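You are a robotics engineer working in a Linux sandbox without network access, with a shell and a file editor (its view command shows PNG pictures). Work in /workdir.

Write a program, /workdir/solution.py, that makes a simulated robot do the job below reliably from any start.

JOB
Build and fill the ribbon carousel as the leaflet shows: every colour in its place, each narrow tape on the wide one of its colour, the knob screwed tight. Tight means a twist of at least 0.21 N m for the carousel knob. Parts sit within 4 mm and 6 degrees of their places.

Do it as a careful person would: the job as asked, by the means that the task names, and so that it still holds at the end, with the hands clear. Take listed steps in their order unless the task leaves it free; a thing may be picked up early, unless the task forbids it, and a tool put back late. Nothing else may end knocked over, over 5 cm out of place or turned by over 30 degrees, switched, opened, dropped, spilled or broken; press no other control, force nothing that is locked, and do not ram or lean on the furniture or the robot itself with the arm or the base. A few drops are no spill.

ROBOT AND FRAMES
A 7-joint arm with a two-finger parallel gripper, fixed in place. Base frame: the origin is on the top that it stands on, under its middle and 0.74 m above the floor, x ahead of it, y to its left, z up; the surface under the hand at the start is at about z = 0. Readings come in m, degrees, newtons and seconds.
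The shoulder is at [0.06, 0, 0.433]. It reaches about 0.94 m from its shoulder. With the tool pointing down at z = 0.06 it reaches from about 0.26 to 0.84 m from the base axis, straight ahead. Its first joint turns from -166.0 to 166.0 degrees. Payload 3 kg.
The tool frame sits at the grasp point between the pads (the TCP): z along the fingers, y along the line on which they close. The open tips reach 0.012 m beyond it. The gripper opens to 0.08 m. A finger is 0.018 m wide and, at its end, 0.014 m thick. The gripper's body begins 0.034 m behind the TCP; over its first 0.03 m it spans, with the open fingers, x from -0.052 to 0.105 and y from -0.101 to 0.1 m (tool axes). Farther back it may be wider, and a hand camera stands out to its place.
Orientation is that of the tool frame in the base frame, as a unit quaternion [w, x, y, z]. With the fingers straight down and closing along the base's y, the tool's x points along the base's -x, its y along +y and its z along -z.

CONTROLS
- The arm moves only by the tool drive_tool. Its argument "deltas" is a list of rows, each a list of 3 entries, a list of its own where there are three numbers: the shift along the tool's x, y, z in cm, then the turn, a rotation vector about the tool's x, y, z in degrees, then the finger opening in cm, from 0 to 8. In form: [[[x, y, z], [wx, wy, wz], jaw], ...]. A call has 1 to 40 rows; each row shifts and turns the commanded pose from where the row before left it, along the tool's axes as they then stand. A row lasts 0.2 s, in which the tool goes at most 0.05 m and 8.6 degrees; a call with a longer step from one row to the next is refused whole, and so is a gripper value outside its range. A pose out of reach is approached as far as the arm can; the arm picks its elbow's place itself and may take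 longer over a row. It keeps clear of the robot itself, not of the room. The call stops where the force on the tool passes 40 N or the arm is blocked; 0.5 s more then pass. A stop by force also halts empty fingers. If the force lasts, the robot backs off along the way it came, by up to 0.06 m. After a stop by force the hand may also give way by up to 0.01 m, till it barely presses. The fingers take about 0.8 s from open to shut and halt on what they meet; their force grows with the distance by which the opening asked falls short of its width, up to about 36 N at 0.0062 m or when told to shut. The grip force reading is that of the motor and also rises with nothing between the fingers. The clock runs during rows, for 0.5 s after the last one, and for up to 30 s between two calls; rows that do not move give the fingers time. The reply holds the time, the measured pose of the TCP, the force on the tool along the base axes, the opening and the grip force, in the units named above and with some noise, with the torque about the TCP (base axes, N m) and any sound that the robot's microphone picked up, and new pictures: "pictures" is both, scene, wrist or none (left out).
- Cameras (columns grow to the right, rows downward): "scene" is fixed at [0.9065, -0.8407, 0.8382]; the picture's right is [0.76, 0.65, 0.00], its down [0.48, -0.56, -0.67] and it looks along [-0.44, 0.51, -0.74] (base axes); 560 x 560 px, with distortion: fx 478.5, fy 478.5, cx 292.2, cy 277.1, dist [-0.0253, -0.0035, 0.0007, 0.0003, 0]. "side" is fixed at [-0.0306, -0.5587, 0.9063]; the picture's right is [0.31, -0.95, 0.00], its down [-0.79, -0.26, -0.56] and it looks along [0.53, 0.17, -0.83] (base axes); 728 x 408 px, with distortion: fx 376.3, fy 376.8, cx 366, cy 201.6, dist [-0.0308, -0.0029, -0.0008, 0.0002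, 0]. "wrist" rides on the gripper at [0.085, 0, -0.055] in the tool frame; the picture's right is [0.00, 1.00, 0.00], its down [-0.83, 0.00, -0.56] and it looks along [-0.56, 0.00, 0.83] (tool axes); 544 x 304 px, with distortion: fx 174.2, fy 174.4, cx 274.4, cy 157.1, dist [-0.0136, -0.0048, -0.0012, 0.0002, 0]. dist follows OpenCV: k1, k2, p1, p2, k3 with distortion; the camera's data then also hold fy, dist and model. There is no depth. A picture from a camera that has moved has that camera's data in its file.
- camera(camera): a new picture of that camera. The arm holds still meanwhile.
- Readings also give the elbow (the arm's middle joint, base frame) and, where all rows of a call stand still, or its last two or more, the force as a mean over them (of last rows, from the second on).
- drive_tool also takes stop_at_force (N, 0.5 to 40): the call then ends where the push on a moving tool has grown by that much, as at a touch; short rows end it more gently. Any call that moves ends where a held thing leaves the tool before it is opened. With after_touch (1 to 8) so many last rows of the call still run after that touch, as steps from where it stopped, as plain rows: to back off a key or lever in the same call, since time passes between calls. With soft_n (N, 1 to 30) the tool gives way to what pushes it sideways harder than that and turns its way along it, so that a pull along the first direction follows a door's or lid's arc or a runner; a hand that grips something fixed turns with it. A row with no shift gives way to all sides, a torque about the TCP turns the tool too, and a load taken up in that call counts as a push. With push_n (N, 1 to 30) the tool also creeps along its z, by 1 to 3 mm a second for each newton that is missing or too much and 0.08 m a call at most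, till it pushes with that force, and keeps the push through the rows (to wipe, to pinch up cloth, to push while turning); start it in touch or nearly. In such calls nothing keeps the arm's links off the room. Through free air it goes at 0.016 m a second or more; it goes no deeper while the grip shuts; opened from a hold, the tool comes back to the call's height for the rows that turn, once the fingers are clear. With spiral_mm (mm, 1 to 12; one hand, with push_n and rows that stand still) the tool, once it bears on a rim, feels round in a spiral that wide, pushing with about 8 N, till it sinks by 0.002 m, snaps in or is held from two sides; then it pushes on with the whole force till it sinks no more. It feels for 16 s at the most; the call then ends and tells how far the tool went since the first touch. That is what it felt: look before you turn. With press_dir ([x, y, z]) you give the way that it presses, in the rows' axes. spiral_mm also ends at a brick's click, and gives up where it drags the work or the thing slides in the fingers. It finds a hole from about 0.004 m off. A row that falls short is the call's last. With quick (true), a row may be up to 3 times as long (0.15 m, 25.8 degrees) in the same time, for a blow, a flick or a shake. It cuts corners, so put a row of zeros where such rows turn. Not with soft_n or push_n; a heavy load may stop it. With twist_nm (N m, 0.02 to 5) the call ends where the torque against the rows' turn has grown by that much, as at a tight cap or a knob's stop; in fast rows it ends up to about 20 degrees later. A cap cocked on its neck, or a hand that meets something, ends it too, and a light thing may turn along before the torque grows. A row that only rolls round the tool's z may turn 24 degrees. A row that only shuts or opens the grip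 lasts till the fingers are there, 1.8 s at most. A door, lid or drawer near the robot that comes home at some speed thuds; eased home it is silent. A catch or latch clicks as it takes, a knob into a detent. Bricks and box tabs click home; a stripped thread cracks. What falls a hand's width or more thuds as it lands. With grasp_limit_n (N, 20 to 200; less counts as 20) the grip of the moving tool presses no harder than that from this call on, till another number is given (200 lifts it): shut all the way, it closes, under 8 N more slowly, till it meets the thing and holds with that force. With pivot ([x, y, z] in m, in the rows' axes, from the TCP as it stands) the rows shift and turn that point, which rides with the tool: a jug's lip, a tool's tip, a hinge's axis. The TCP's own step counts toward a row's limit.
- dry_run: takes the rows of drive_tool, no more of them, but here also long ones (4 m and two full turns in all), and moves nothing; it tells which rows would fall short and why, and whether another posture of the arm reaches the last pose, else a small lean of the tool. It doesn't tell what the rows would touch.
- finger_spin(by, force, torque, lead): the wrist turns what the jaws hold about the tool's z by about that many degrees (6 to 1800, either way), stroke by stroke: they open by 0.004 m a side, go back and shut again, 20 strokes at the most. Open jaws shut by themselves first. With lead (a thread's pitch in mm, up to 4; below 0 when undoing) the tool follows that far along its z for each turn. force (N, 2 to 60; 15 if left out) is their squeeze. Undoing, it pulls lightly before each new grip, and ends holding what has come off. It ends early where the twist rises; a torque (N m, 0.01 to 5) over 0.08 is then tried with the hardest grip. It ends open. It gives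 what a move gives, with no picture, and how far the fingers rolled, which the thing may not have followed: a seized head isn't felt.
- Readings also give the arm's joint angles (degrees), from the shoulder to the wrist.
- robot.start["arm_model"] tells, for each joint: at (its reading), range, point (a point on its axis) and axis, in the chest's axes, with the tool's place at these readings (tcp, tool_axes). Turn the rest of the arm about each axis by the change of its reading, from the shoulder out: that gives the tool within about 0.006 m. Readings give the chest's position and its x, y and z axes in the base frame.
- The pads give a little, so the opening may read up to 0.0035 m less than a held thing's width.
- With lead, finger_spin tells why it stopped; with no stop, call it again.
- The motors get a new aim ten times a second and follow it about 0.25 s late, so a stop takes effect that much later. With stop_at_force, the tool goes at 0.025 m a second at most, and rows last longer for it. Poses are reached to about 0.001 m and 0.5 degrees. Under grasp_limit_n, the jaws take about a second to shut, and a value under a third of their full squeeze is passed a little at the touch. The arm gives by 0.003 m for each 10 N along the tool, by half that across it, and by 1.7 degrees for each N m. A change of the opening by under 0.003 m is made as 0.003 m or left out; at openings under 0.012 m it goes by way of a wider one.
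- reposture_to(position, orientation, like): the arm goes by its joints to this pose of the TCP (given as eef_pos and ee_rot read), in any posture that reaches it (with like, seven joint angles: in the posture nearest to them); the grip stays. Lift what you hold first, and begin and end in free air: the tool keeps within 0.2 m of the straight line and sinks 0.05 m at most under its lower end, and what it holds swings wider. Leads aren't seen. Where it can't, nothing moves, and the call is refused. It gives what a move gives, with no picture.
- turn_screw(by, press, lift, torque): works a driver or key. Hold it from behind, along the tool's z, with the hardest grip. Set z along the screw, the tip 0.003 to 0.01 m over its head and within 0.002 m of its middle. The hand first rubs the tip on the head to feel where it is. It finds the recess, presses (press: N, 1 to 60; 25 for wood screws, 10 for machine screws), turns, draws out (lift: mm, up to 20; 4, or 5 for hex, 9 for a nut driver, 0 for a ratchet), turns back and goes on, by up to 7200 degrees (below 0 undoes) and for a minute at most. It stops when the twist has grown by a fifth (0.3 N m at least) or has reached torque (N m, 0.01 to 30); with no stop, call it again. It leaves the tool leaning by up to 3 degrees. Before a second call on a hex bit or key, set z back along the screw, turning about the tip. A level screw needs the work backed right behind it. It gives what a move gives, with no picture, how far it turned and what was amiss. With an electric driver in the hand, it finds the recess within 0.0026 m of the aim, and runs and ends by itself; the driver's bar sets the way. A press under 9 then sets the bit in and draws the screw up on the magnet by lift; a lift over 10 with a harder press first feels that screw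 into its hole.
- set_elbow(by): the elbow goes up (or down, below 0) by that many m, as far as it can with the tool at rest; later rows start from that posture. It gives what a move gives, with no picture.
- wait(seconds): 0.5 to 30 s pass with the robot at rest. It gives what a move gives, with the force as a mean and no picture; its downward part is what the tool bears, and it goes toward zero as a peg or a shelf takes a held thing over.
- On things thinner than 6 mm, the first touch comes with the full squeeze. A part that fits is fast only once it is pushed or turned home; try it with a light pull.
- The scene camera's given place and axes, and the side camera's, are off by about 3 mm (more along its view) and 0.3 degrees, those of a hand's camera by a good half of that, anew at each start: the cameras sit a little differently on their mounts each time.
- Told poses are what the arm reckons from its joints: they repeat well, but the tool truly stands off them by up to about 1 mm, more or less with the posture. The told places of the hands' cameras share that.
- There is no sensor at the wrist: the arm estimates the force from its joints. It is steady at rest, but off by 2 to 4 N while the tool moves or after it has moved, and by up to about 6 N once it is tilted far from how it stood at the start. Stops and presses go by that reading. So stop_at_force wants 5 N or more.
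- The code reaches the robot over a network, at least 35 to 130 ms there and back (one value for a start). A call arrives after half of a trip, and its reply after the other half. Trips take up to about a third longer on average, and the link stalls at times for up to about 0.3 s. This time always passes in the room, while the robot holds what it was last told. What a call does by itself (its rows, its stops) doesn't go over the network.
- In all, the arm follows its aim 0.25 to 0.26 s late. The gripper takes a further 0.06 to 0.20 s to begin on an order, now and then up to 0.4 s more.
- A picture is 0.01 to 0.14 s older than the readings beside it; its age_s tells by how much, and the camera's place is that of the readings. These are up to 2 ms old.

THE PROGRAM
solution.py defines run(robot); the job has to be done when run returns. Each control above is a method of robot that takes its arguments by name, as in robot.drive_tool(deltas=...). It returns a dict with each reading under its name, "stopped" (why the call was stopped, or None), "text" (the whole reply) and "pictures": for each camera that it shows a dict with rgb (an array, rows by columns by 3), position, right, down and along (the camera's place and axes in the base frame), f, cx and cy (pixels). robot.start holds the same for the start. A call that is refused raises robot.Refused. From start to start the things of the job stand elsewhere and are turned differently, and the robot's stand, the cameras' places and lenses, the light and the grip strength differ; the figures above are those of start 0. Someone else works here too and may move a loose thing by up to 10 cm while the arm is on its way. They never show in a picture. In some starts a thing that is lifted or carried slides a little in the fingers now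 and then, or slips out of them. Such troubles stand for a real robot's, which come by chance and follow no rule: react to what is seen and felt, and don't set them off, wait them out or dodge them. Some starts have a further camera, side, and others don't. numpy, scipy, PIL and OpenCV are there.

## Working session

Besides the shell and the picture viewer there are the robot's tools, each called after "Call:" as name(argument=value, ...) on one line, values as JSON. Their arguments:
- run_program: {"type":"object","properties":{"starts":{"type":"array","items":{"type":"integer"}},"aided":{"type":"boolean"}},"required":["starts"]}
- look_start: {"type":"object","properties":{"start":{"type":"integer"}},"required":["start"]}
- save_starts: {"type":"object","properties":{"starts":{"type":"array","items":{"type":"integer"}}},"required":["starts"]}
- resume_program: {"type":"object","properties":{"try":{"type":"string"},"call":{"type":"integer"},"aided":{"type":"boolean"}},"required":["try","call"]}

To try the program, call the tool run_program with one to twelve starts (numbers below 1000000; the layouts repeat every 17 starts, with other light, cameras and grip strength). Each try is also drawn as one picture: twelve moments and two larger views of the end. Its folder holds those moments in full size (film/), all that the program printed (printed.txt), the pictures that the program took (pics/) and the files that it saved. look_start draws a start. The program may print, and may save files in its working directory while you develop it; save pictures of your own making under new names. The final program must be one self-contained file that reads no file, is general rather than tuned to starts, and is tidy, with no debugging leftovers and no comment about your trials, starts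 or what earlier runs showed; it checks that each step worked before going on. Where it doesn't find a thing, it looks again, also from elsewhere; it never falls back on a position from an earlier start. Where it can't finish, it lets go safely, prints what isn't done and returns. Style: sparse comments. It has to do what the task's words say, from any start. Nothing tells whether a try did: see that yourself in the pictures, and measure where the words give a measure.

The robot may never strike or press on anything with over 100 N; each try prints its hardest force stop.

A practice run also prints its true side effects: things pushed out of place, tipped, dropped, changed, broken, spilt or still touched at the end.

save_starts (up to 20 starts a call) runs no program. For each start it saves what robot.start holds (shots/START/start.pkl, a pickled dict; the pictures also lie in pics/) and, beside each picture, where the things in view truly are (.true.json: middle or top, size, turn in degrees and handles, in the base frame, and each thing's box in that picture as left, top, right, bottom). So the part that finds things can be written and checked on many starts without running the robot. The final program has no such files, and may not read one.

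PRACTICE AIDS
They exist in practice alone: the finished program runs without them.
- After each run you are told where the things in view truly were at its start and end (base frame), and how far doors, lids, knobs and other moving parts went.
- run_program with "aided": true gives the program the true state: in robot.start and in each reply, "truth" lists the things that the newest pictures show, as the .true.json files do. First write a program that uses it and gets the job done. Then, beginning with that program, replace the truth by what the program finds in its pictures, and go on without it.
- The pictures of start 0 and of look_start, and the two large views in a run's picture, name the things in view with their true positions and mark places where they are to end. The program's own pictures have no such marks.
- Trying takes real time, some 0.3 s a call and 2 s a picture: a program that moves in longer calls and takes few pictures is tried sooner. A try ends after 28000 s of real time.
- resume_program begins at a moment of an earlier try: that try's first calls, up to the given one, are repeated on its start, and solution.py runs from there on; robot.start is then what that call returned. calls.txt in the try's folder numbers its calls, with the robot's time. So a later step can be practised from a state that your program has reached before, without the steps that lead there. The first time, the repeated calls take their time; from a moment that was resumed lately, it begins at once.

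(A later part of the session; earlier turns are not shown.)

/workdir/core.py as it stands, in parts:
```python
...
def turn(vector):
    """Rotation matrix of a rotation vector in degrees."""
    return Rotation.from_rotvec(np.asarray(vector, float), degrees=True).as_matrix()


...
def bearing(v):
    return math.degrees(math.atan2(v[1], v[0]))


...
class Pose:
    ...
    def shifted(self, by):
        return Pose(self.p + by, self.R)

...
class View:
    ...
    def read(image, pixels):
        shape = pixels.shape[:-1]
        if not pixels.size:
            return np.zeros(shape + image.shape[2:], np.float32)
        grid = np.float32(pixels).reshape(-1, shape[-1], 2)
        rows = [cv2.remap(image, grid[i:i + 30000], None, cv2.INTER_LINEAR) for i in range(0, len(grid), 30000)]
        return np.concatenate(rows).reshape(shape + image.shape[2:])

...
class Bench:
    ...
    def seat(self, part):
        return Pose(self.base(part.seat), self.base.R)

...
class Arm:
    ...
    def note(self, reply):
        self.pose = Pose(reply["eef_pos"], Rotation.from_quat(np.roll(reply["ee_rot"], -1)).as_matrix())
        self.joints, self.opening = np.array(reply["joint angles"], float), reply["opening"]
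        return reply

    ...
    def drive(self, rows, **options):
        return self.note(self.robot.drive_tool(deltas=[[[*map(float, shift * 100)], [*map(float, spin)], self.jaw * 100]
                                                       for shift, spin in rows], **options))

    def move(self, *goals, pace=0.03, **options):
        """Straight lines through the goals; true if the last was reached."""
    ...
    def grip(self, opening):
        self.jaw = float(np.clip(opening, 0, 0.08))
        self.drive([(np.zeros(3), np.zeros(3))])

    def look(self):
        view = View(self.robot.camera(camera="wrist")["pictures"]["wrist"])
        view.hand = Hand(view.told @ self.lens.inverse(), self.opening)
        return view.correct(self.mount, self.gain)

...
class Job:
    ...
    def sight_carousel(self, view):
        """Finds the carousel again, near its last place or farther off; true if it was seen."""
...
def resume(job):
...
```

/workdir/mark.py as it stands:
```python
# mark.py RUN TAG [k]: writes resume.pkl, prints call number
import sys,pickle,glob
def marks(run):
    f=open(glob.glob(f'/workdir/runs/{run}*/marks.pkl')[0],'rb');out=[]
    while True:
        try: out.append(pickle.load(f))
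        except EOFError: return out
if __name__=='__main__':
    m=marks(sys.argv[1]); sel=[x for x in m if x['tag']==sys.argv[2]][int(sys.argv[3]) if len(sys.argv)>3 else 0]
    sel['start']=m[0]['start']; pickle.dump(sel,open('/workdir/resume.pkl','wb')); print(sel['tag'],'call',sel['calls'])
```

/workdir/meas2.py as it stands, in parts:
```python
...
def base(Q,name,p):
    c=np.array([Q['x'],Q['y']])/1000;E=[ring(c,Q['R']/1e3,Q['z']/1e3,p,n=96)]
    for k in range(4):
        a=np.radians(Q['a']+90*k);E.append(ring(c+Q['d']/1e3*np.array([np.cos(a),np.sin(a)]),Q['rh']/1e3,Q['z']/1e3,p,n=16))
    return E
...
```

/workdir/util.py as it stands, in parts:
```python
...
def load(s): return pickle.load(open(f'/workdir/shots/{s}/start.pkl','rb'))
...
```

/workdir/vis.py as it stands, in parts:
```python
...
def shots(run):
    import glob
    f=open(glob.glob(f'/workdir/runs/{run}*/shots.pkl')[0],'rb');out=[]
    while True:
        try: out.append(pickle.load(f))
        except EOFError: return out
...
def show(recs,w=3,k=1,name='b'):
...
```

```bash
cd /workdir
sed -n '/== deck/,$p' runs/014_start14/log.txt | grep -v "^route\|grasp\|berth" | cut -c1-170 | grep -v "  spot\|  base"; grep -n "== sleeve" -A14 runs/014_start2/log.txt | head -40 | cut -c1-170
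```

```text
== deck call 147 t 232.5
  closed 0.022 0.022 [0.29, 0.0, 26.12]
  held 0.623 [-0.1287, 0.0451, 0.3115] [0.02, -0.16, 0.22]
  gap [0.16, -0.12, 71.27]
  after 0.63 [0.9178, 0.2874, 0.4102] 0.094 0.63
== wide green tape call 164 t 254.6
  twins 0.839 0.585
  closed 0.042 0.044 [0.15, -0.0, 15.95]
  held 0.749 [0.04, -0.04, 0.25] [-0.01, 0.05, -0.0]
  gap [0.25, -0.12, 0.0]
  after 0.825 [-0.3055, 0.4703, 0.9292] 0.347 0.825
== wide yellow tape call 180 t 286.9
  twins 0.864 0.588
  closed 0.043 0.044 [0.22, -0.0, 16.44]
  held 0.755 [0.66, -0.06, -0.14] [-0.02, 0.33, -0.0]
  gap [0.5727, 0.0577, 0.2916]
  after 0.803 [0.02, 0.63, 1.09] 0.05 0.803
== wide blue tape call 197 t 314.4
  twins 0.787 0.696
  closed 0.044 0.044 [-0.24, -0.0, 16.16]
  held 0.743 [-0.08, 0.0, -0.86] [-0.04, 0.12, -0.0]
  gap [0.07, 0.04, 1.4]
  after 0.834 [-0.0, 0.98, 0.69] 0.14 0.834
== wide pink tape call 213 t 340.3
  twins 0.86 0.583
  closed 0.043 0.044 [-0.15, 0.0, 15.93]
  held 0.71 [-0.23, 0.03, -0.43] [-0.01, -0.18, -0.0]
  gap [0.648, -0.3883, 0.4991]
  after 0.776 [0.15, -0.15, 1.03] 0.284 0.776
== narrow green tape call 230 t 368.6
  closed 0.042 0.044 [0.24, -0.0, 17.48]
  held 0.643 [0.64, -0.02, -0.1] [-0.0, -0.34, -0.0]
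  gap [0.1, -0.23, -0.28]
  after 0.736 [-0.88, 0.26, 0.95] 0.273 0.736
== narrow yellow tape call 247 t 395.5
  closed 0.043 0.044 [-2.59, 0.0, 16.97]
  held 0.646 [0.394, -0.0893, 0.2384] [0.01, -0.4, 0.0]
  gap [0.55, -1.05, 0.38]
  after 0.672 [0.2, 0.52, 1.5] 0.186 0.672
== narrow blue tape call 263 t 420.3
  closed 0.042 0.044 [0.25, 0.0, 14.23]
  held 0.678 [-0.4571, -0.1439, 0.2996] [-0.0, -0.61, -0.0]
  gap [0.25, -0.59, 1.47]
  after 0.701 [-0.2449, -0.5913, 0.7582] 0.206 0.701
== narrow pink tape call 280 t 443.4
  closed 0.043 0.044 [0.19, 0.0, 13.97]
  held 0.594 [0.1785, 0.0921, 0.2817] [-0.0, -0.66, -0.0]
  gap [0.63, 0.29, -0.35]
  after 0.673 [0.14, 0.01, 1.21] 0.104 0.673
== sleeve call 296 t 465.7
  closed 0.021 0.022 [0.2, -0.0, 24.19]
  held 0.65 [-0.1669, 0.0889, 0.1005] [0.0, -0.14, -0.0]
  gap [0.03, 0.16, 46.01]
  spiral stopped in row 2: it sank and bears again, or is held from two sides; the commanded pose is now the measured one
  gap [1.23, 0.66, 1.41]
  after 0.663 [0.8636, 0.1101, 0.9403] 0.151 0.663
== knob call 312 t 490.5
  closed 0.031 0.031 [-0.01, -0.0, 24.54]
  held 0.584 [0.4052, -0.1065, 0.4024] [-0.0, 0.9, 0.0]
  gap [0.61, 0.23, 11.85]
  spin [0.4092, -0.3229, 0.1663] [-0.09, 0.2, -0.02] None
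  spin [0.4094, -0.3232, 0.1667] [0.1, 0.05, -0.19] None
  spin [0.4094, -0.3233, 0.1668] [-0.22, 0.21, -0.18] None
  spin [0.4092, -0.3233, 0.1679] [-0.15, -0.05, -0.11] the twist at the wrist rose to the torque asked for
  after 0.556 [0.2925, 0.8193, 0.3807] 0.102 0.556
== end call 333 t 697.5
301:== sleeve call 341 t 542.3
302- grasp sleeve 0.554 [-0.0, 0.0, -1.0] 120.0
303-route 2 [[0.48, 0.188, 0.182], [0.512, -0.158, 0.108]] [-19.0, 29.0, 0.0, 138.0, 0.0, 13.0, 41.0]
304-  spot sleeve 0.499 [-22.57, -11.52, 11.38] [0.4898, -0.1699, 0.0207] 94.065
305- grasp sleeve 9.337 [-0.54, -0.53, -0.66] -135.529
306-route 2 [[0.53, -0.117, 0.13], [0.551, -0.11, 0.076]] [9.0, 50.0, -12.0, 104.0, -26.0, 66.0, -26.0]
307-  spot sleeve 0.627 [4.41, -3.36, 2.77] [0.4942, -0.1733, 0.0234] 101.723
308- grasp sleeve 7.662 [-0.52, -0.51, -0.69] -135.858
309-  spot sleeve 0.641 [-1.65, -2.29, -2.15] [0.4926, -0.1756, 0.0213] 88.396
310-  closed 0.0 0.022 [14.08, -0.0, 23.79]
311-TROUBLE the fingers did not close on the sleeve [0.5118, -0.1567, 0.0273] 0.0
312-  spot sleeve 0.637 [1.05, 0.87, 2.42] [0.4936, -0.1747, 0.0237] 92.861
313:== sleeve call 355 t 559.0
314- grasp sleeve 5.585 [-0.53, -0.52, -0.67] -135.71
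315-route 1 [[0.551, -0.119, 0.077]] [8.0, 49.0, -12.0, 105.0, -26.0, 65.0, -27.0]
316-  spot sleeve 0.615 [1.33, 1.24, 2.31] [0.4949, -0.1735, 0.026] 99.22
317- grasp sleeve 6.313 [-0.58, -0.57, -0.58] -135.567
318-  spot sleeve 0.646 [-1.15, -1.33, -0.8] [0.4938, -0.1748, 0.0252] 94.628
319-  closed 0.0 0.022 [13.41, -0.0, 21.56]
320-TROUBLE the fingers did not close on the sleeve [0.5117, -0.1569, 0.027] 0.0
321-  spot sleeve 0.655 [0.77, 1.25, 2.25] [0.4946, -0.1736, 0.0275] 99.779
322:== sleeve call 364 t 568.2
323- grasp sleeve 4.936 [-0.58, -0.58, -0.58] -134.916
324-route 1 [[0.554, -0.114, 0.069]] [10.0, 54.0, -12.0, 99.0, -27.0, 72.0, -26.0]
325-  spot sleeve 0.645 [1.35, 1.47, 2.05] [0.4959, -0.1721, 0.0295] 105.931
326- grasp sleeve 6.34 [0.34, 0.34, -0.87] -134.911
327-route 2 [[0.44, -0.065, 0.206], [0.479, -0.189, 0.091]] [-69.0, 39.0, 40.0, 139.0, 48.0, 6.0, -131.0]
328-  spot sleeve 0.368 [-18.3, -18.25, -9.23] [0.4776, -0.1903, 0.0203] 92.383
329- grasp sleeve 8.185 [-0.52, -0.52, -0.68] -135.332
330-route 2 [[0.508, -0.094, 0.216], [0.536, -0.133, 0.076]] [7.0, 48.0, -12.0, 109.0, -28.0, 62.0, -27.0]
331-  spot sleeve 0.589 [15.82, 15.55, 0.67] [0.4934, -0.1748, 0.021] 92.44
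332- grasp sleeve 6.584 [-0.52, -0.52, -0.68] -134.572
333-route 1 [[0.551, -0.116, 0.077]] [9.0, 49.0, -12.0, 106.0, -27.0, 64.0, -27.0]
334-  spot sleeve 0.606 [0.97, 0.99, 2.58] [0.4944, -0.1738, 0.0235] 99.282
335- grasp sleeve 7.425 [-0.58, -0.57, -0.58] -135.294
336-  spot sleeve 0.661 [-0.64, -0.48, -0.14] [0.4938, -0.1743, 0.0234] 95.905
--
340:== sleeve call 381 t 587.7
341- grasp sleeve 5.593 [-0.58, -0.59, -0.56] -134.58
342-route 1 [[0.556, -0.111, 0.067]] [11.0, 55.0, -12.0, 98.0, -27.0, 73.0, -26.0]
```

View /workdir/runs/014_start14/film.png

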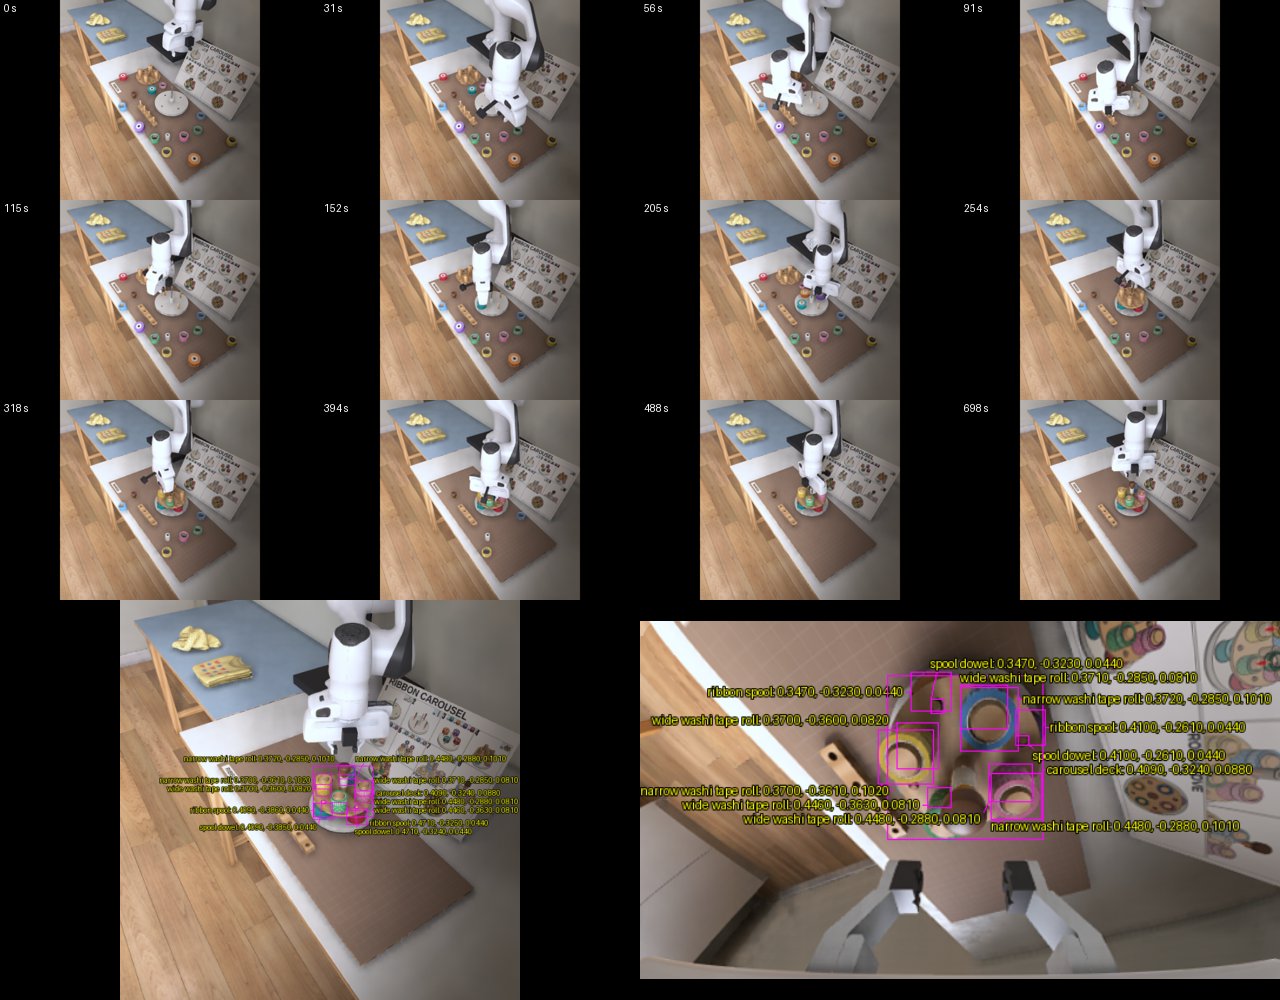

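```bash
cd /workdir; for s in 7 2 5; do echo "--- $s"; grep -A9 "== deck" runs/014_start$s/log.txt | grep "gap\|spiral\|closed\|held"; grep "gap\|spiral\|TROUB\|SHORT\|OFF\|refus\|spin\|stock" runs/014_start$s/log.txt | cut -c1-140 | awk '{printf "%s | ", $0} END {print ""}' | sed 's/stopped in row//g; s/the commanded pose is now the measured one//g' | cut -c1-2600; done; python3 -c "
from vis import *
r=shots('014_start2'); i=[k for k,x in enumerate(r) if x[0]=='sleeve']; print(i); show([r[0]]+[r[k] for k in i[:3]],w=3,k=1)
"
```

```text
--- 7
  closed 0.022 0.022 [-4.62, -0.0, 27.02]
  held 0.602 [-0.76, 0.87, -0.99] [-0.01, -0.07, 0.2]
stock deck [0.58, 0.22, 0.13] 0.576 | stock narrow green tape [0.56, 0.53, 0.0] 0.557 | stock narrow blue tape [0.55, 0.48, 0.2] 0.482 | stock sleeve [0.34, 0.32, 0.29] 0.32 | stock knob [0.59, 0.26, 0.15] 0.591 |   gap [0.1781, -0.1407, 0.45] |   gap [0.06, 0.38, 0.06] |   gap [0.1019, -0.1216, 0.033] |   gap [0.41, -0.04, 13.95] |   spiral None |   gap [-0.99, -0.84, -2.95] |   gap [-0.2018, -0.0358, 0.7774] |   gap [-0.43, 0.26, 1.08] |   gap [0.77, 0.01, 1.26] |   gap [0.9157, -0.7791, 0.6768] |   gap [0.03, 0.15, 71.73] |   gap [0.68, -0.36, 1.08] |   gap [1.13, -0.43, 0.52] |   gap [-0.45, 0.33, 40.81] |   spiral None |   gap [0.55, -1.17, -1.49] |    OFF [-0.4, 0.1, -2.6] |   gap [-0.13, 0.21, 1.39] |   gap [0.5477, -0.139, 0.1327] |   gap [0.423, -0.6849, 0.8699] |   gap [0.8022, 0.2128, 0.3549] |    OFF [0.85, 0.62, 2.79] |   gap [0.85, 0.62, -0.21] |    OFF [-1.0, -0.9, -2.5] |   gap [0.65, 0.33, 1.83] |   gap [-0.54, 0.01, 9.35] |   spin [0.4817, 0.0967, 0.1625] [-0.27, -0.08, 0.09] None |   spin [0.4811, 0.0967, 0.16] [-0.01, -0.06, 0.0] None |   spin [0.4811, 0.0967, 0.1576] [-0.12, 0.08, -0.05] None |   spin [0.4809, 0.0969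, 0.1571] [0.13, 0.3, -0.04] the twist at the wrist rose to the torque asked for | 
--- 2
  closed 0.021 0.022 [0.17, 0.0, 27.18]
  held 0.633 [0.06, -0.25, -0.13] [0.0, 0.04, 0.46]
  closed 0.021 0.022 [0.21, 0.0, 27.47]
  held 0.651 [0.06, -0.28, 0.15] [-0.01, -0.14, 1.68]
stock deck [0.58, 0.18, 0.07] 0.579 | stock narrow blue tape [0.64, 0.58, 0.25] 0.584 | stock narrow pink tape [0.53, 0.52, 0.37] 0.526 | stock sleeve [0.36, 0.36, 0.23] 0.365 | stock knob [0.57, 0.17, 0.14] 0.574 |   gap [0.85, 0.54, -0.02] |   gap [-0.19, 0.08, 14.11] |   spiral  2: it sank and bears again, or is held from two sides;  |   gap [-0.49, -1.62, -0.39] |   gap [0.54, -0.2974, 0.1939] |   gap [0.6616, 0.0353, 0.3918] |   gap [0.2105, 0.1973, 0.3872] |   gap [0.05, 0.21, 0.55] |   gap [0.3778, 0.4648, 0.352] |   gap [0.2025, 0.2333, 0.4487] |   gap [0.15, -0.03, 82.44] |   spiral  2: it sank and bears again, or is held from two sides;  |   gap [1.35, 1.17, 71.24] |   gap [0.87, 0.13, 82.48] |   spiral  2: it sank and bears again, or is held from two sides;  |   gap [2.17, 1.93, 20.08] |   gap [0.3874, 0.2096, 0.4376] |    SHORT [-0.3518, -0.3181, 0.3066]  4: the held thing left the tool;  [30.0, 61.0,  | TROUBLE the wide yellow tape left the fingers [0.695, 0.3761, 0.1001] 0.019 |   gap [0.7412, 0.2397, 0.6254] |   gap [0.13, 0.06, 1.17] |   gap [0.41, -0.07, 1.14] |    OFF [0.57, 0.04, 2.44] |   gap [0.57, 0.04, -0.56] |    OFF [-1.3, -0.2, -2.7] | TROUBLE the narrow yellow tape left the fingers [0.7718, 0.254, 0.1145] 0.0 |    OFF [-1.16, -0.11, -3.12] |   gap [0.2, -0.41, 2.7] |   gap [0.4466, 0.2592, 0.9495] |   gap [0.7313, 0.6544, 0.6447] | TROUBLE the fingers did not close on the sleeve [0.5118, -0.1567, 0.0273] 0.0 | TROUBLE the fingers did not close on the sleeve [0.5117, -0.1569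, 0.027] 0.0 | TROUBLE the fingers did not close on the sleeve [0.513, -0.1551, 0.0264] 0.0 | TROUBLE the fingers did not close on the sleeve [0.5133, -0.1543, 0.0269] 0.0 | TROUBLE the fingers did not close on the sleeve [0.4438, -0.2254, 0.0269] 0.0 | TROUBLE the fingers did not close on the sleeve [0.4465, -0.2223, 0.0271] 0.0 | TROUBLE the fingers did not close on the sleeve [0.443, -0.2253, 0.0259] 0.0 | 
--- 5
  closed 0.021 0.022 [0.01, 0.0, 26.58]
  held 0.579 [0.09, 0.96, -0.49] [0.01, 0.08, 0.34]
stock narrow green tape [0.51, 0.47, 0.0] 0.47 | stock narrow blue tape [0.63, 0.57, 0.25] 0.571 |   gap [0.1676, -0.1468, 0.0071] |   gap [0.8298, -0.4953, 0.0196] |   gap [-0.2177, -0.056, 0.2861] |   gap [0.05, -0.3, 14.45] |   spiral  2: it sank and bears again, or is held from two sides;  |   gap [-2.15, 0.9, -0.15] |   gap [0.4124, -0.0093, 0.4334] |   gap [-0.02, -0.09, 0.58] |   gap [0.4437, 0.1441, 0.5673] |   gap [-0.6388, 0.3972, 0.2329] |   gap [-0.11, -0.4, 81.81] |   spiral  2: it sank and bears again, or is held from two sides;  |   gap [-2.11, 2.7, 21.51] |   gap [0.4, -0.22, 0.97] |   gap [0.73, -0.34, 1.2] |   gap [0.36, -0.21, 1.36] |   gap [-0.13, -0.22, 1.21] |   gap [0.38, 0.32, 2.43] |   gap [-0.05, 0.04, 1.07] |   gap [-0.07, 0.04, -0.12] |   gap [0.46, -0.27, -0.01] |   gap [-0.05, -0.34, 1.93] |   gap [-0.17, 0.35, 9.33] |   spin [0.4577, -0.3208, 0.1624] [-0.14, -0.04, -0.12] None |   spin [0.4577, -0.3208, 0.1595] [-0.09, -0.12, -0.08] None |   spin [0.4575, -0.3207, 0.1575] [-0.13, -0.2, -0.09] None |   spin [0.4573, -0.321, 0.1571] [-0.24, -0.11, -0.11] None |   spin [0.4579, -0.3216, 0.1571] [-0.05, -0.2, -0.14] the twist at the wrist rose to the torque asked for | 
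[79, 80, 81, 82, 83, 84, 85, 86, 87, 88, 89, 90, 91, 92, 93, 94, 95, 96, 97, 98, 99, 100, 101, 102, 103, 104, 105, 106, 107, 108, 109, 110]
```

View /workdir/view/b.png

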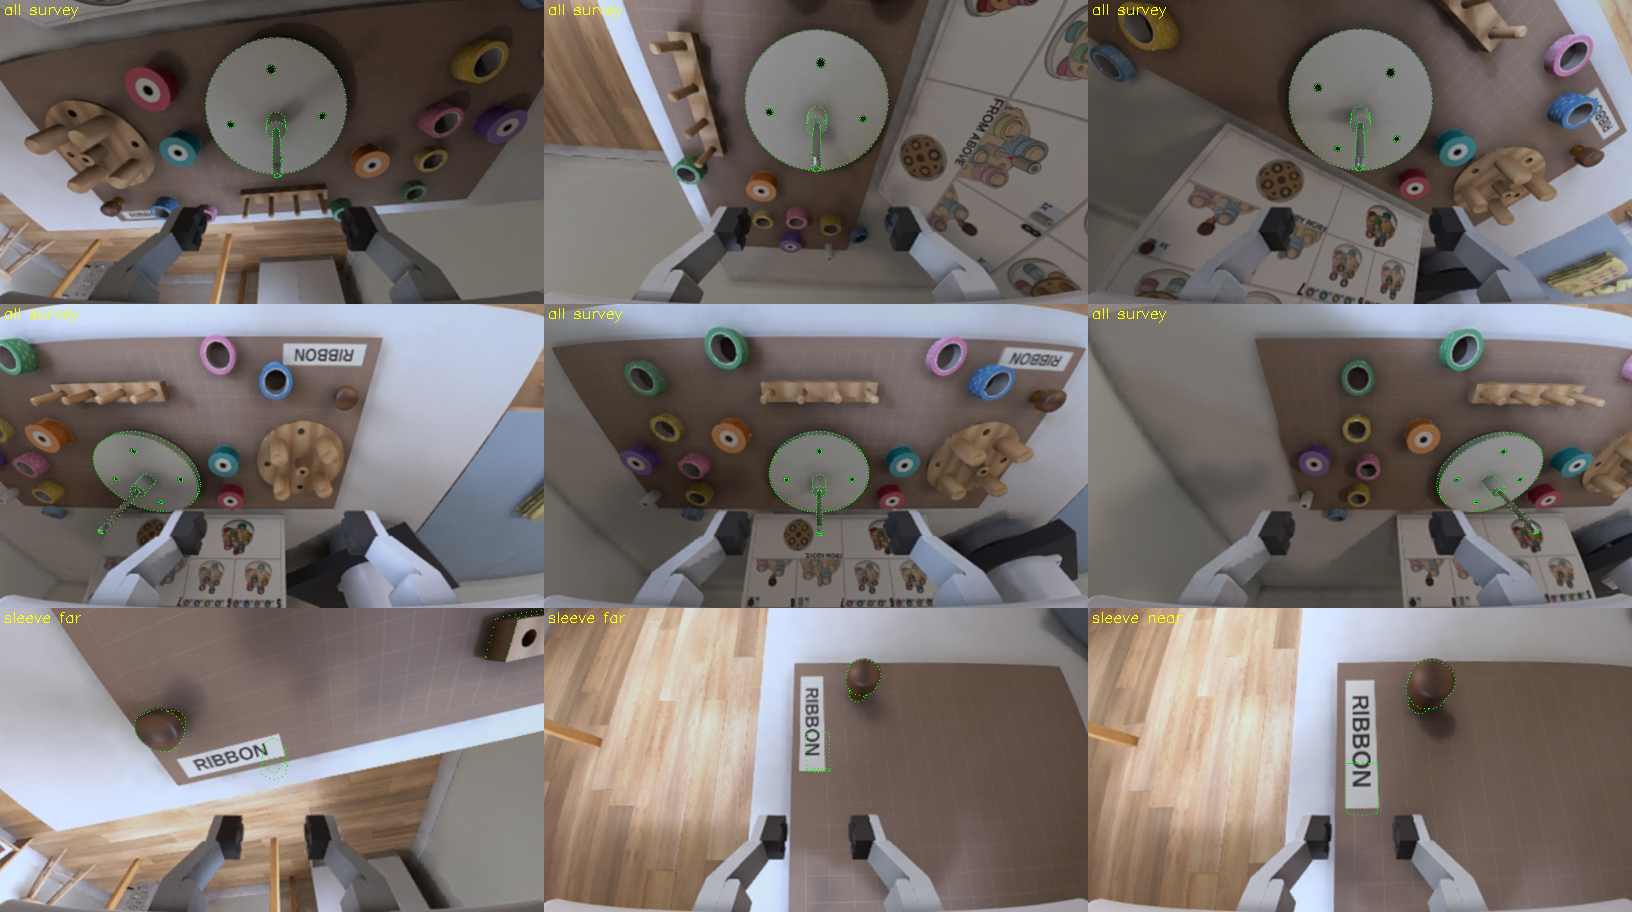

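```bash
cd /workdir; python3 mark.py 014_start7 end; tail -3 runs/014_start7/calls.txt; python3 - <<'EOF'
s=open('/workdir/core.py').read()
s+='''

def after(job):
    a, b = job.arm, job.bench
    knob = b.parts[-1]
    def tq(n=2):
        r = a.note(job.robot.wait(seconds=1.0)); return np.array(r["ft_torque"])[2]
    heading = bearing(a.pose.R[:, 0])
    print("joints", a.joints.round(), "heading", heading)
    job.sight_carousel(a.look())
    print("base", b.base.p, bearing(b.base.R[:, 0]))
    tool = Pose(b.seat(knob).p + Z * 0.0245, a.aim.R)
    a.grip(0.045)
    a.move(tool)
    print("free", [tq() for _ in range(3)])
    for sign in (1, -1, 1):
        for i in range(3):
            r = a.drive([(np.zeros(3), Z * sign * 2.0)]); print("  free", sign, r["ft_torque"][2], tq())
    a.drive([(np.zeros(3), Z * -6.0)])
    a.grip(0)
    print("gripped", a.opening, tq())
    h0 = bearing(a.pose.R[:, 0])
    for i in range(24):
        r = a.drive([(np.zeros(3), Z * 1.5)])
        print(i, round(bearing(a.pose.R[:, 0]) - h0, 2), r["ft_torque"][2], tq(), r["finger_force"], [l for l in r["text"].split("\\n") if "sound" in l or "stop" in l])
    a.grip(0.045); a.aim = a.pose
    print("released", tq())
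    a.move(a.aim.shifted(Z * 0.05))
    job.sight_carousel(a.look())
    print("base", b.base.p, bearing(b.base.R[:, 0]))
'''
open('/workdir/solution.py','w').write(s)
EOF
```

```text
end call 333
331 698.2 s drive_tool
332 699.2 s drive_tool
333 699.3 s camera
```

Call:
resume_program(try="014_start7", call=333)

```text
start 7: the program ran to its end; ended at 793 s after 79 calls; force stops 0; side effects: none; picture: runs/015_start7/film.png
truly, at the start (base frame, m): spool dowel middle [0.545, -0.06, 0.038], turned 45.0 degrees; ribbon spool middle [0.421, -0.139, 0.022], turned 45.0 degrees; spool dowel middle [0.577, -0.029, 0.038], turned 45.0 degrees; ribbon spool middle [0.642, -0.045, 0.022], turned 125.0 degrees; spool dowel middle [0.608, 0.003, 0.038], turned 45.0 degrees; ribbon spool middle [0.576, 0.213, 0.022], turned 154.0 degrees; spool dowel middle [0.64, 0.035, 0.038], turned 45.0 degrees; ribbon spool middle [0.494, -0.189, 0.022], turned 80.0 degrees; carousel deck middle [0.264, -0.094, 0.035], turned 45.0 degrees; wide washi tape roll middle [0.764, 0.238, 0.022], turned 48.0 degrees; narrow washi tape roll middle [0.584, -0.109, 0.017], turned -164.0 degrees; wide washi tape roll middle [0.385, -0.031, 0.022], turned 68.0 degrees; narrow washi tape roll middle [0.653, 0.414, 0.017], turned 113.0 degrees; wide washi tape roll middle [0.848, 0.208, 0.022], turned -47.0 degrees; narrow washi tape roll middle [0.768, 0.086, 0.017], turned -123.0 degrees; wide washi tape roll middle [0.676, 0.183, 0.022], turned -17.0 degrees
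truly, at the end (base frame, m): spool dowel middle [0.526, 0.14, 0.044], turned 147.0 degrees; ribbon spool middle [0.526, 0.141, 0.044], turned 21.0 degrees; spool dowel middle [0.438, 0.141, 0.044], turned -149.0 degrees; ribbon spool middle [0.438, 0.14, 0.044], turned 2.0 degrees; spool dowel middle [0.438, 0.053, 0.044], turned 146.0 degrees; ribbon spool middle [0.438, 0.052, 0.044], turned 129.0 degrees; spool dowel middle [0.525, 0.053, 0.044], turned 120.0 degrees; ribbon spool middle [0.526, 0.053, 0.044], turned 94.0 degrees; carousel deck middle [0.482, 0.096, 0.088], turned 136.0 degrees; wide washi tape roll middle [0.481, 0.15, 0.081], turned -66.0 degrees; narrow washi tape roll middle [0.481, 0.15, 0.101], turned 152.0 degrees; wide washi tape roll middle [0.429, 0.095, 0.081], turned 14.0 degrees; narrow washi tape roll middle [0.429, 0.095, 0.101], turned 41.0 degrees; wide washi tape roll middle [0.483, 0.043, 0.081], turned 68.0 degrees; narrow washi tape roll middle [0.483, 0.043, 0.101], turned -148.0 degrees; wide washi tape roll middle [0.537, 0.097, 0.081], turned 79.0 degrees
joints [ 41.   8. -27. 151.   8.  21.  57.] heading 129.93759104932948
base [0.48192454 0.09665611 0.009     ] 46.47385607611895
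free [np.float64(-0.05), np.float64(-0.06), np.float64(-0.05)]
  free 1 -0.08 -0.08
  free 1 -0.05 -0.06
  free 1 -0.06 -0.05
  free -1 0.0 0.0
  free -1 -0.03 -0.03
  free -1 -0.02 -0.02
  free 1 -0.04 -0.03
  free 1 -0.01 -0.02
  free 1 -0.02 -0.02
gripped 0.0307 0.02
0 -1.02 0.22 0.13 21.1 []
1 -2.41 0.15 0.02 21.3 []
2 -3.85 0.13 0.01 21.0 []
3 -5.12 0.1 0.06 21.3 []
4 -6.97 0.08 -0.06 21.4 []
5 -8.25 0.05 0.03 21.2 []
6 -10.1 0.08 0.08 20.9 []
7 -11.53 0.07 0.03 21.1 []
8 -13.18 0.03 -0.03 21.3 []
9 -14.62 0.09 0.06 20.8 []
10 -15.86 0.09 0.03 21.4 []
11 -17.51 0.25 0.1 20.7 []
12 -18.81 0.23 0.11 20.8 []
13 -20.4 0.25 0.09 20.8 []
14 -21.96 0.24 0.11 21.9 []
15 -23.26 0.26 0.16 20.9 []
16 -24.89 0.24 0.17 20.7 []
17 -26.7 0.2 0.13 21.0 []
18 -28.0 0.18 0.08 21.4 []
19 -29.29 0.11 0.04 20.8 []
20 -31.01 0.12 0.05 21.5 []
21 -32.55 0.09 0.04 21.1 []
22 -33.93 0.19 0.09 21.0 []
23 -35.39 0.19 0.05 21.0 []
released -0.04
base [0.48238102 0.09672959 0.009     ] 46.31777561082026
```

```bash
cd /workdir; cat shots/*/pics/*.true.json | grep -o '"name": *"[^"]*"' | sort | uniq -c; python3 -c "
import json,glob
for f in sorted(glob.glob('shots/*/pics/*wrist*.true.json'))[:17]:
    d=json.load(open(f)); print(f,len(d['things']),list(d.keys()))
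print(d['things'][0])
"; ls runs/015_start7/pics | head; python3 -c "
import cv2,glob,numpy as np
fs=sorted(glob.glob('runs/015_start7/pics/*wrist.png')); print(fs)
ims=[cv2.resize(cv2.imread(f)[120:240,210:340],None,fx=5,fy=5,interpolation=cv2.INTER_CUBIC) for f in fs[-2:]]
cv2.imwrite('view/b.png',np.clip(np.hstack(ims)*1.6,0,255).astype('uint8'))"
```

```text
     51 "name": "carousel deck"
    153 "name": "narrow washi tape roll"
    204 "name": "ribbon spool"
    204 "name": "spool dowel"
    204 "name": "wide washi tape roll"
shots/0/pics/000_wrist.true.json 16 ['time_s', 'things']
shots/1/pics/000_wrist.true.json 16 ['time_s', 'things']
shots/10/pics/000_wrist.true.json 16 ['time_s', 'things']
shots/11/pics/000_wrist.true.json 16 ['time_s', 'things']
shots/12/pics/000_wrist.true.json 16 ['time_s', 'things']
shots/13/pics/000_wrist.true.json 16 ['time_s', 'things']
shots/14/pics/000_wrist.true.json 16 ['time_s', 'things']
shots/15/pics/000_wrist.true.json 16 ['time_s', 'things']
shots/16/pics/000_wrist.true.json 16 ['time_s', 'things']
shots/2/pics/000_wrist.true.json 16 ['time_s', 'things']
shots/3/pics/000_wrist.true.json 16 ['time_s', 'things']
shots/4/pics/000_wrist.true.json 16 ['time_s', 'things']
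shots/5/pics/000_wrist.true.json 16 ['time_s', 'things']
shots/6/pics/000_wrist.true.json 16 ['time_s', 'things']
shots/7/pics/000_wrist.true.json 16 ['time_s', 'things']
shots/8/pics/000_wrist.true.json 16 ['time_s', 'things']
shots/9/pics/000_wrist.true.json 16 ['time_s', 'things']
{'name': 'spool dowel', 'centre': [0.545, -0.06, 0.038], 'size': [0.01, 0.01, 0.058], 'yaw': 45.0, 'tilt': 0, 'foot_top_z': [0.009, 0.067], 'box': [288, 115, 294, 127]}
379_wrist.json
379_wrist.png
380_wrist.json
380_wrist.png
460_wrist.json
460_wrist.png
['runs/015_start7/pics/379_wrist.png', 'runs/015_start7/pics/380_wrist.png', 'runs/015_start7/pics/460_wrist.png']
```

View /workdir/view/b.png

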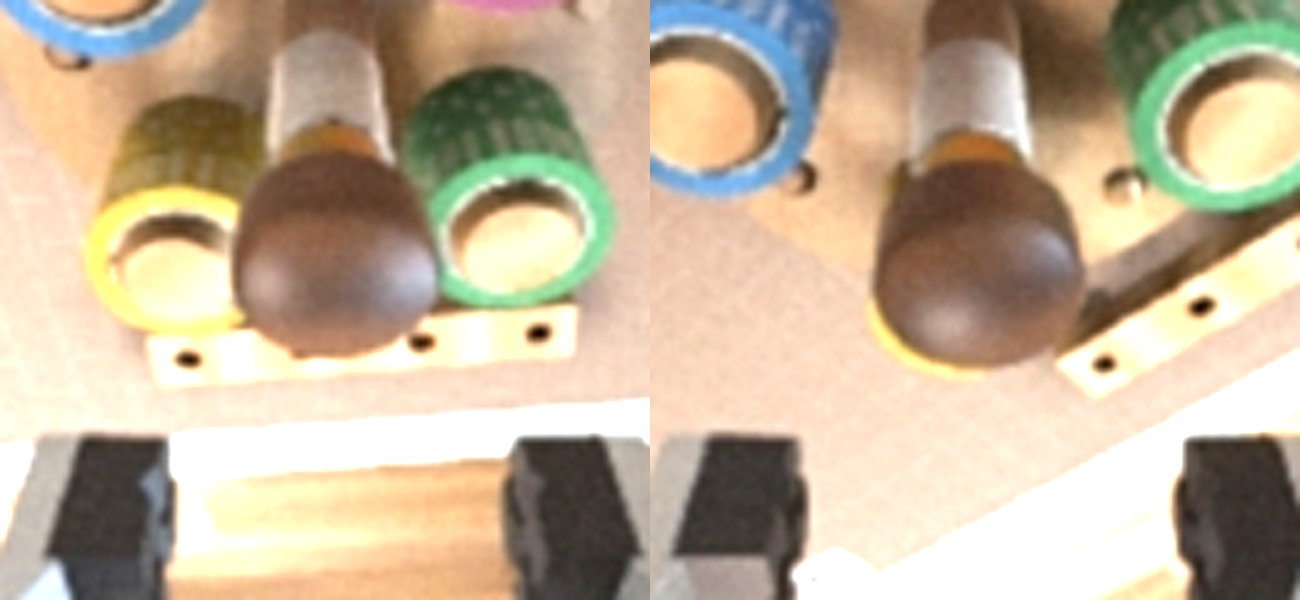

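```bash
cd /workdir; python3 - <<'EOF'
s=open('/workdir/core.py').read()
s+='''

def after(job):
    a, b = job.arm, job.bench
    knob = b.parts[-1]
    KNOWN=('time','eef_pos','ee_rot','force','ft_torque','opening','finger_force','joint angles','elbow','chest','joints allow')
    extra = lambda r: [l for l in r["text"].split("\\n") if not l.startswith(KNOWN)]
    hd = lambda: bearing(a.pose.R[:, 0])
    def twist(tag, by, nm, step=3.0):
        h = hd(); n = int(abs(by) / step)
        r = a.drive([(np.zeros(3), Z * np.sign(by) * step)] * n, twist_nm=nm); a.aim = a.pose
        print(tag, by, nm, "turned", round((h - hd() + 180) % 360 - 180, 1), "tq", r["ft_torque"][2], "STOP" if r["stopped"] else "-", [l for l in extra(r) if "sound" in l or "crack" in l])
    job.sight_carousel(a.look())
    print("base", b.base.p, bearing(b.base.R[:, 0]))
    tool = Pose(b.seat(knob).p + Z * 0.0245, a.aim.R)
    a.grip(0.045)
    a.move(tool)
    for nm in (0.05, 0.1, 0.15):
        twist("free", 24, nm); twist("free", -24, nm)
    for nm in (0.15, 0.2, 0.25, 0.3, 0.35, 0.4, 0.5):
        a.grip(0.04); a.move(tool); a.grip(0)
        twist("tighten", 24, nm)
    for nm in (0.1, 0.15, 0.2, 0.25, 0.3, 0.35):
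        a.grip(0.04); a.move(tool); a.grip(0)
        twist("undo", -12, nm, 2.0)
    a.grip(0.04); a.move(tool); a.grip(0)
    twist("undo", -90, 1.0)
    for nm in (0.06, 0.1, 0.1, 0.1, 0.1, 0.1):
        twist("tighten on", 90, nm)
    a.grip(0.04); a.move(tool)
    for nm in (0.3, 0.4):
        r = a.note(job.robot.finger_spin(by=120, force=15, torque=nm, lead=1.25)); a.aim, a.jaw = a.pose, a.opening
        print(nm, r["ft_torque"], extra(r))
    a.move(a.aim.shifted(Z * 0.05))
    job.sight_carousel(a.look())
    print("base", b.base.p, bearing(b.base.R[:, 0]))
'''
open('/workdir/solution.py','w').write(s)
EOF
```

```text
(no output)
```

Call:
resume_program(try="014_start7", call=333)

```text
start 7: the program ran to its end; ended at 850 s after 77 calls; force stops 0; side effects: none; picture: runs/016_start7/film.png
truly, at the start (base frame, m): spool dowel middle [0.545, -0.06, 0.038], turned 45.0 degrees; ribbon spool middle [0.421, -0.139, 0.022], turned 45.0 degrees; spool dowel middle [0.577, -0.029, 0.038], turned 45.0 degrees; ribbon spool middle [0.642, -0.045, 0.022], turned 125.0 degrees; spool dowel middle [0.608, 0.003, 0.038], turned 45.0 degrees; ribbon spool middle [0.576, 0.213, 0.022], turned 154.0 degrees; spool dowel middle [0.64, 0.035, 0.038], turned 45.0 degrees; ribbon spool middle [0.494, -0.189, 0.022], turned 80.0 degrees; carousel deck middle [0.264, -0.094, 0.035], turned 45.0 degrees; wide washi tape roll middle [0.764, 0.238, 0.022], turned 48.0 degrees; narrow washi tape roll middle [0.584, -0.109, 0.017], turned -164.0 degrees; wide washi tape roll middle [0.385, -0.031, 0.022], turned 68.0 degrees; narrow washi tape roll middle [0.653, 0.414, 0.017], turned 113.0 degrees; wide washi tape roll middle [0.848, 0.208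, 0.022], turned -47.0 degrees; narrow washi tape roll middle [0.768, 0.086, 0.017], turned -123.0 degrees; wide washi tape roll middle [0.676, 0.183, 0.022], turned -17.0 degrees
truly, at the end (base frame, m): spool dowel middle [0.526, 0.14, 0.044], turned 146.0 degrees; ribbon spool middle [0.526, 0.141, 0.044], turned 21.0 degrees; spool dowel middle [0.438, 0.142, 0.044], turned -149.0 degrees; ribbon spool middle [0.438, 0.142, 0.044], turned 1.0 degrees; spool dowel middle [0.524, 0.053, 0.044], turned 120.0 degrees; ribbon spool middle [0.525, 0.053, 0.044], turned 93.0 degrees; carousel deck middle [0.482, 0.097, 0.088], turned 135.0 degrees; wide washi tape roll middle [0.481, 0.151, 0.081], turned -67.0 degrees; narrow washi tape roll middle [0.482, 0.151, 0.101], turned 152.0 degrees; wide washi tape roll middle [0.428, 0.096, 0.081], turned 14.0 degrees; narrow washi tape roll middle [0.428, 0.097, 0.101], turned 40.0 degrees; wide washi tape roll middle [0.482, 0.044, 0.082], turned 67.0 degrees; narrow washi tape roll middle [0.482, 0.044, 0.102], turned -149.0 degrees; wide washi tape roll middle [0.536, 0.097, 0.081], turned 78.0 degrees; narrow washi tape roll middle [0.536, 0.097, 0.101], turned 105.0 degrees; post sleeve middle [0.481, 0.097, 0.116], turned -83.0 degrees
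base [0.48193856 0.09668375 0.009     ] 46.49335540998587
free 24 0.05 turned 2.2 tq -0.08 STOP []
free -24 0.05 turned -24.1 tq 0.02 - []
free 24 0.1 turned 24.1 tq -0.12 - []
free -24 0.1 turned -24.0 tq -0.07 - []
free 24 0.15 turned 24.2 tq -0.12 - []
free -24 0.15 turned -24.3 tq -0.01 - []
tighten 24 0.15 turned 0.4 tq -0.18 STOP []
tighten 24 0.2 turned 0.8 tq -0.16 STOP []
tighten 24 0.25 turned 1.3 tq -0.16 STOP []
tighten 24 0.3 turned 23.3 tq 0.18 - []
tighten 24 0.35 turned 23.5 tq 0.11 - []
tighten 24 0.4 turned 23.8 tq 0.1 - []
tighten 24 0.5 turned 23.3 tq 0.09 - []
undo -12 0.1 turned -0.8 tq 0.14 STOP []
undo -12 0.15 turned -0.9 tq 0.1 STOP []
undo -12 0.2 turned -3.1 tq 0.17 STOP []
undo -12 0.25 turned -5.7 tq 0.12 STOP []
undo -12 0.3 turned -11.3 tq -0.23 - []
undo -12 0.35 turned -11.6 tq -0.25 - []
undo -90 1.0 turned -90.1 tq -0.08 - []
tighten on 90 0.06 turned 69.4 tq -0.17 STOP []
tighten on 90 0.1 turned 0.8 tq -0.15 STOP []
tighten on 90 0.1 turned 0.5 tq -0.09 STOP []
tighten on 90 0.1 turned 0.6 tq -0.09 STOP []
tighten on 90 0.1 turned 2.3 tq -0.13 STOP []
tighten on 90 0.1 turned 0.7 tq -0.16 STOP []
0.3 [-0.01, 0.18, -0.12] ['mean force: [2.01, -0.3, -0.11]', 'fingers rolled: 120.0', 'strokes: 3']
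0.4 [-0.2, 0.11, -0.16] ['mean force: [1.83, 1.55, 0.8]', 'fingers rolled: 120.0', 'strokes: 2']
base [0.48153698 0.09761633 0.009     ] 45.525573156250324
```

```bash
cd /workdir; python3 - <<'EOF'
s=open('/workdir/core.py').read()
s+='''

def after(job):
    a, b = job.arm, job.bench
    knob = b.parts[-1]
    KNOWN=('time','eef_pos','ee_rot','force','ft_torque','opening','finger_force','joint angles','elbow','chest','joints allow')
    extra = lambda r: [l for l in r["text"].split("\\n") if not l.startswith(KNOWN)]
    hd = lambda: bearing(a.pose.R[:, 0])
    def kn():
        t = job.robot.camera(camera="wrist").get("truth") or []
        t = t["things"] if isinstance(t, dict) else t
        return [(x["name"][-6:], x["yaw"], x["centre"][2]) for x in t if "knob" in x["name"] or "sleeve" in x["name"]] or len(t)
    def twist(tag, by, nm, step=3.0):
        h = hd(); n = int(abs(by) / step)
        r = a.drive([(np.zeros(3), Z * np.sign(by) * step)] * n, twist_nm=nm); a.aim = a.pose
        print(tag, by, nm, "turned", round((h - hd() + 180) % 360 - 180, 1), "STOP" if r["stopped"] else "-", kn())
    tool = Pose(b.seat(knob).p + Z * 0.0245, a.aim.R)
    print(kn())
    a.grip(0.045)
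    a.move(tool)
    print(kn())
    for nm in (0.2, 0.25, 1, 1):
        a.grip(0.04); a.move(tool); a.grip(0)
        twist("tighten", 30, nm)
    for nm in (0.2, 1, 1, 1):
        a.grip(0.04); a.move(tool); a.grip(0)
        twist("undo", -36, nm)
    for nm in (0.06, 0.1, 0.13, 0.16, 0.19, 0.22, 0.25, 0.28, 1):
        a.grip(0.04); a.move(Pose(tool.p, tool.R @ turn(Z * -40))); a.grip(0)
        twist("tighten on", 90, nm)
'''
open('/workdir/solution.py','w').write(s)
EOF
```

```text
(no output)
```

Call:
resume_program(try="014_start7", call=333, aided=true)

```text
start 7: the program ran to its end; ended at 800 s after 89 calls; force stops 0; side effects: rc knob is still touched; picture: runs/017_start7/film.png
truly, at the start (base frame, m): spool dowel middle [0.545, -0.06, 0.038], turned 45.0 degrees; ribbon spool middle [0.421, -0.139, 0.022], turned 45.0 degrees; spool dowel middle [0.577, -0.029, 0.038], turned 45.0 degrees; ribbon spool middle [0.642, -0.045, 0.022], turned 125.0 degrees; spool dowel middle [0.608, 0.003, 0.038], turned 45.0 degrees; ribbon spool middle [0.576, 0.213, 0.022], turned 154.0 degrees; spool dowel middle [0.64, 0.035, 0.038], turned 45.0 degrees; ribbon spool middle [0.494, -0.189, 0.022], turned 80.0 degrees; carousel deck middle [0.264, -0.094, 0.035], turned 45.0 degrees; wide washi tape roll middle [0.764, 0.238, 0.022], turned 48.0 degrees; narrow washi tape roll middle [0.584, -0.109, 0.017], turned -164.0 degrees; wide washi tape roll middle [0.385, -0.031, 0.022], turned 68.0 degrees; narrow washi tape roll middle [0.653, 0.414, 0.017], turned 113.0 degrees; wide washi tape roll middle [0.848, 0.208, 0.022], turned -47.0 degrees; narrow washi tape roll middle [0.768, 0.086, 0.017], turned -123.0 degrees;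 wide washi tape roll middle [0.676, 0.183, 0.022], turned -17.0 degrees
truly, at the end (base frame, m): spool dowel middle [0.526, 0.14, 0.044], turned 146.0 degrees; ribbon spool middle [0.526, 0.14, 0.044], turned 21.0 degrees; spool dowel middle [0.439, 0.142, 0.044], turned -149.0 degrees; ribbon spool middle [0.439, 0.141, 0.044], turned 1.0 degrees; spool dowel middle [0.437, 0.054, 0.044], turned 144.0 degrees; spool dowel middle [0.525, 0.052, 0.044], turned 120.0 degrees; ribbon spool middle [0.525, 0.053, 0.044], turned 93.0 degrees; carousel deck middle [0.482, 0.097, 0.088], turned 135.0 degrees; wide washi tape roll middle [0.481, 0.15, 0.081], turned -67.0 degrees; narrow washi tape roll middle [0.482, 0.15, 0.101], turned 151.0 degrees; wide washi tape roll middle [0.429, 0.096, 0.081], turned 14.0 degrees; narrow washi tape roll middle [0.429, 0.096, 0.101], turned 40.0 degrees; wide washi tape roll middle [0.482, 0.043, 0.082], turned 67.0 degrees; narrow washi tape roll middle [0.482, 0.043, 0.102], turned -149.0 degrees; wide washi tape roll middle [0.537, 0.097, 0.081], turned 78.0 degrees; narrow washi tape roll middle [0.537, 0.096, 0.101], turned 105.0 degrees
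[('sleeve', -82.0, 0.116)]
[('sleeve', -82.0, 0.116), ('l knob', -91.0, 0.15)]
tighten 30 0.2 turned 0.5 STOP [('sleeve', -82.0, 0.116), ('l knob', -91.0, 0.15)]
tighten 30 0.25 turned 29.5 - [('sleeve', -82.0, 0.116)]
tighten 30 1 turned 29.3 - [('sleeve', -82.0, 0.116)]
tighten 30 1 turned 30.1 - [('sleeve', -83.0, 0.116)]
undo -36 0.2 turned -2.4 STOP [('sleeve', -83.0, 0.116), ('l knob', -93.0, 0.15)]
undo -36 1 turned -35.6 - 16
undo -36 1 turned -36.0 - 16
undo -36 1 turned -36.2 - 16
tighten on 90 0.06 turned 3.8 STOP 16
tighten on 90 0.1 turned 10.6 STOP 16
tighten on 90 0.13 turned 30.6 STOP [('sleeve', -83.0, 0.116), ('l knob', -72.0, 0.15)]
tighten on 90 0.16 turned 16.1 STOP [('sleeve', -83.0, 0.116)]
tighten on 90 0.19 turned 0.5 STOP 16
tighten on 90 0.22 turned 3.3 STOP 16
tighten on 90 0.25 turned 20.5 STOP [('sleeve', -83.0, 0.116)]
tighten on 90 0.28 turned 3.2 STOP 16
tighten on 90 1 turned 89.7 - 16
```

```bash
cd /workdir; python3 mark.py 014_start14 end; python3 - <<'EOF'
s=open('/workdir/core.py').read()
s+='''

def after(job):
    a, b = job.arm, job.bench
    knob = b.parts[-1]
    KNOWN=('time','eef_pos','ee_rot','force','ft_torque','opening','finger_force','joint angles','elbow','chest','joints allow')
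    extra = lambda r: [l for l in r["text"].split("\\n") if not l.startswith(KNOWN) and "stopped" not in l]
    hd = lambda: bearing(a.pose.R[:, 0])
    def kn():
        t = job.robot.camera(camera="wrist").get("truth") or []
        t = t["things"] if isinstance(t, dict) else t
        return [(x["name"][-6:], x["yaw"]) for x in t if "knob" in x["name"] or "deck" in x["name"]] or len(t)
    def twist(tag, by, nm, step=3.0):
        h = hd(); n = int(abs(by) / step)
        r = a.drive([(np.zeros(3), Z * np.sign(by) * step)] * n, twist_nm=nm); a.aim = a.pose
        print(tag, by, nm, "turned", round((h - hd() + 180) % 360 - 180, 1), "STOP" if r["stopped"] else "-", r["finger_force"], r["ft_torque"][2], extra(r), end=" ")
        a.grip(0.04); a.move(tool); print(kn())
    tool = Pose(b.seat(knob).p + Z * 0.0245, a.aim.R)
    print(kn())
    a.grip(0.045)
    a.move(tool)
    print(kn())
    for nm in (0.2, 0.25, 0.3, 0.35, 0.4, 0.45, 0.5, 0.6, 1, 1):
        a.grip(0)
        twist("tighten", 24, nm)
    for nm in (1,) * 5:
        a.grip(0)
        twist("undo", -12, nm)
    for nm in (0.1, 0.1, 0.13, 0.16, 0.19, 0.22, 0.25, 0.28, 0.31, 0.35):
        a.grip(0)
        twist("tighten on", 30, nm, 1.5)
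    a.move(a.aim.shifted(Z * 0.05))
'''
open('/workdir/solution.py','w').write(s)
EOF
```

```text
end call 333
```

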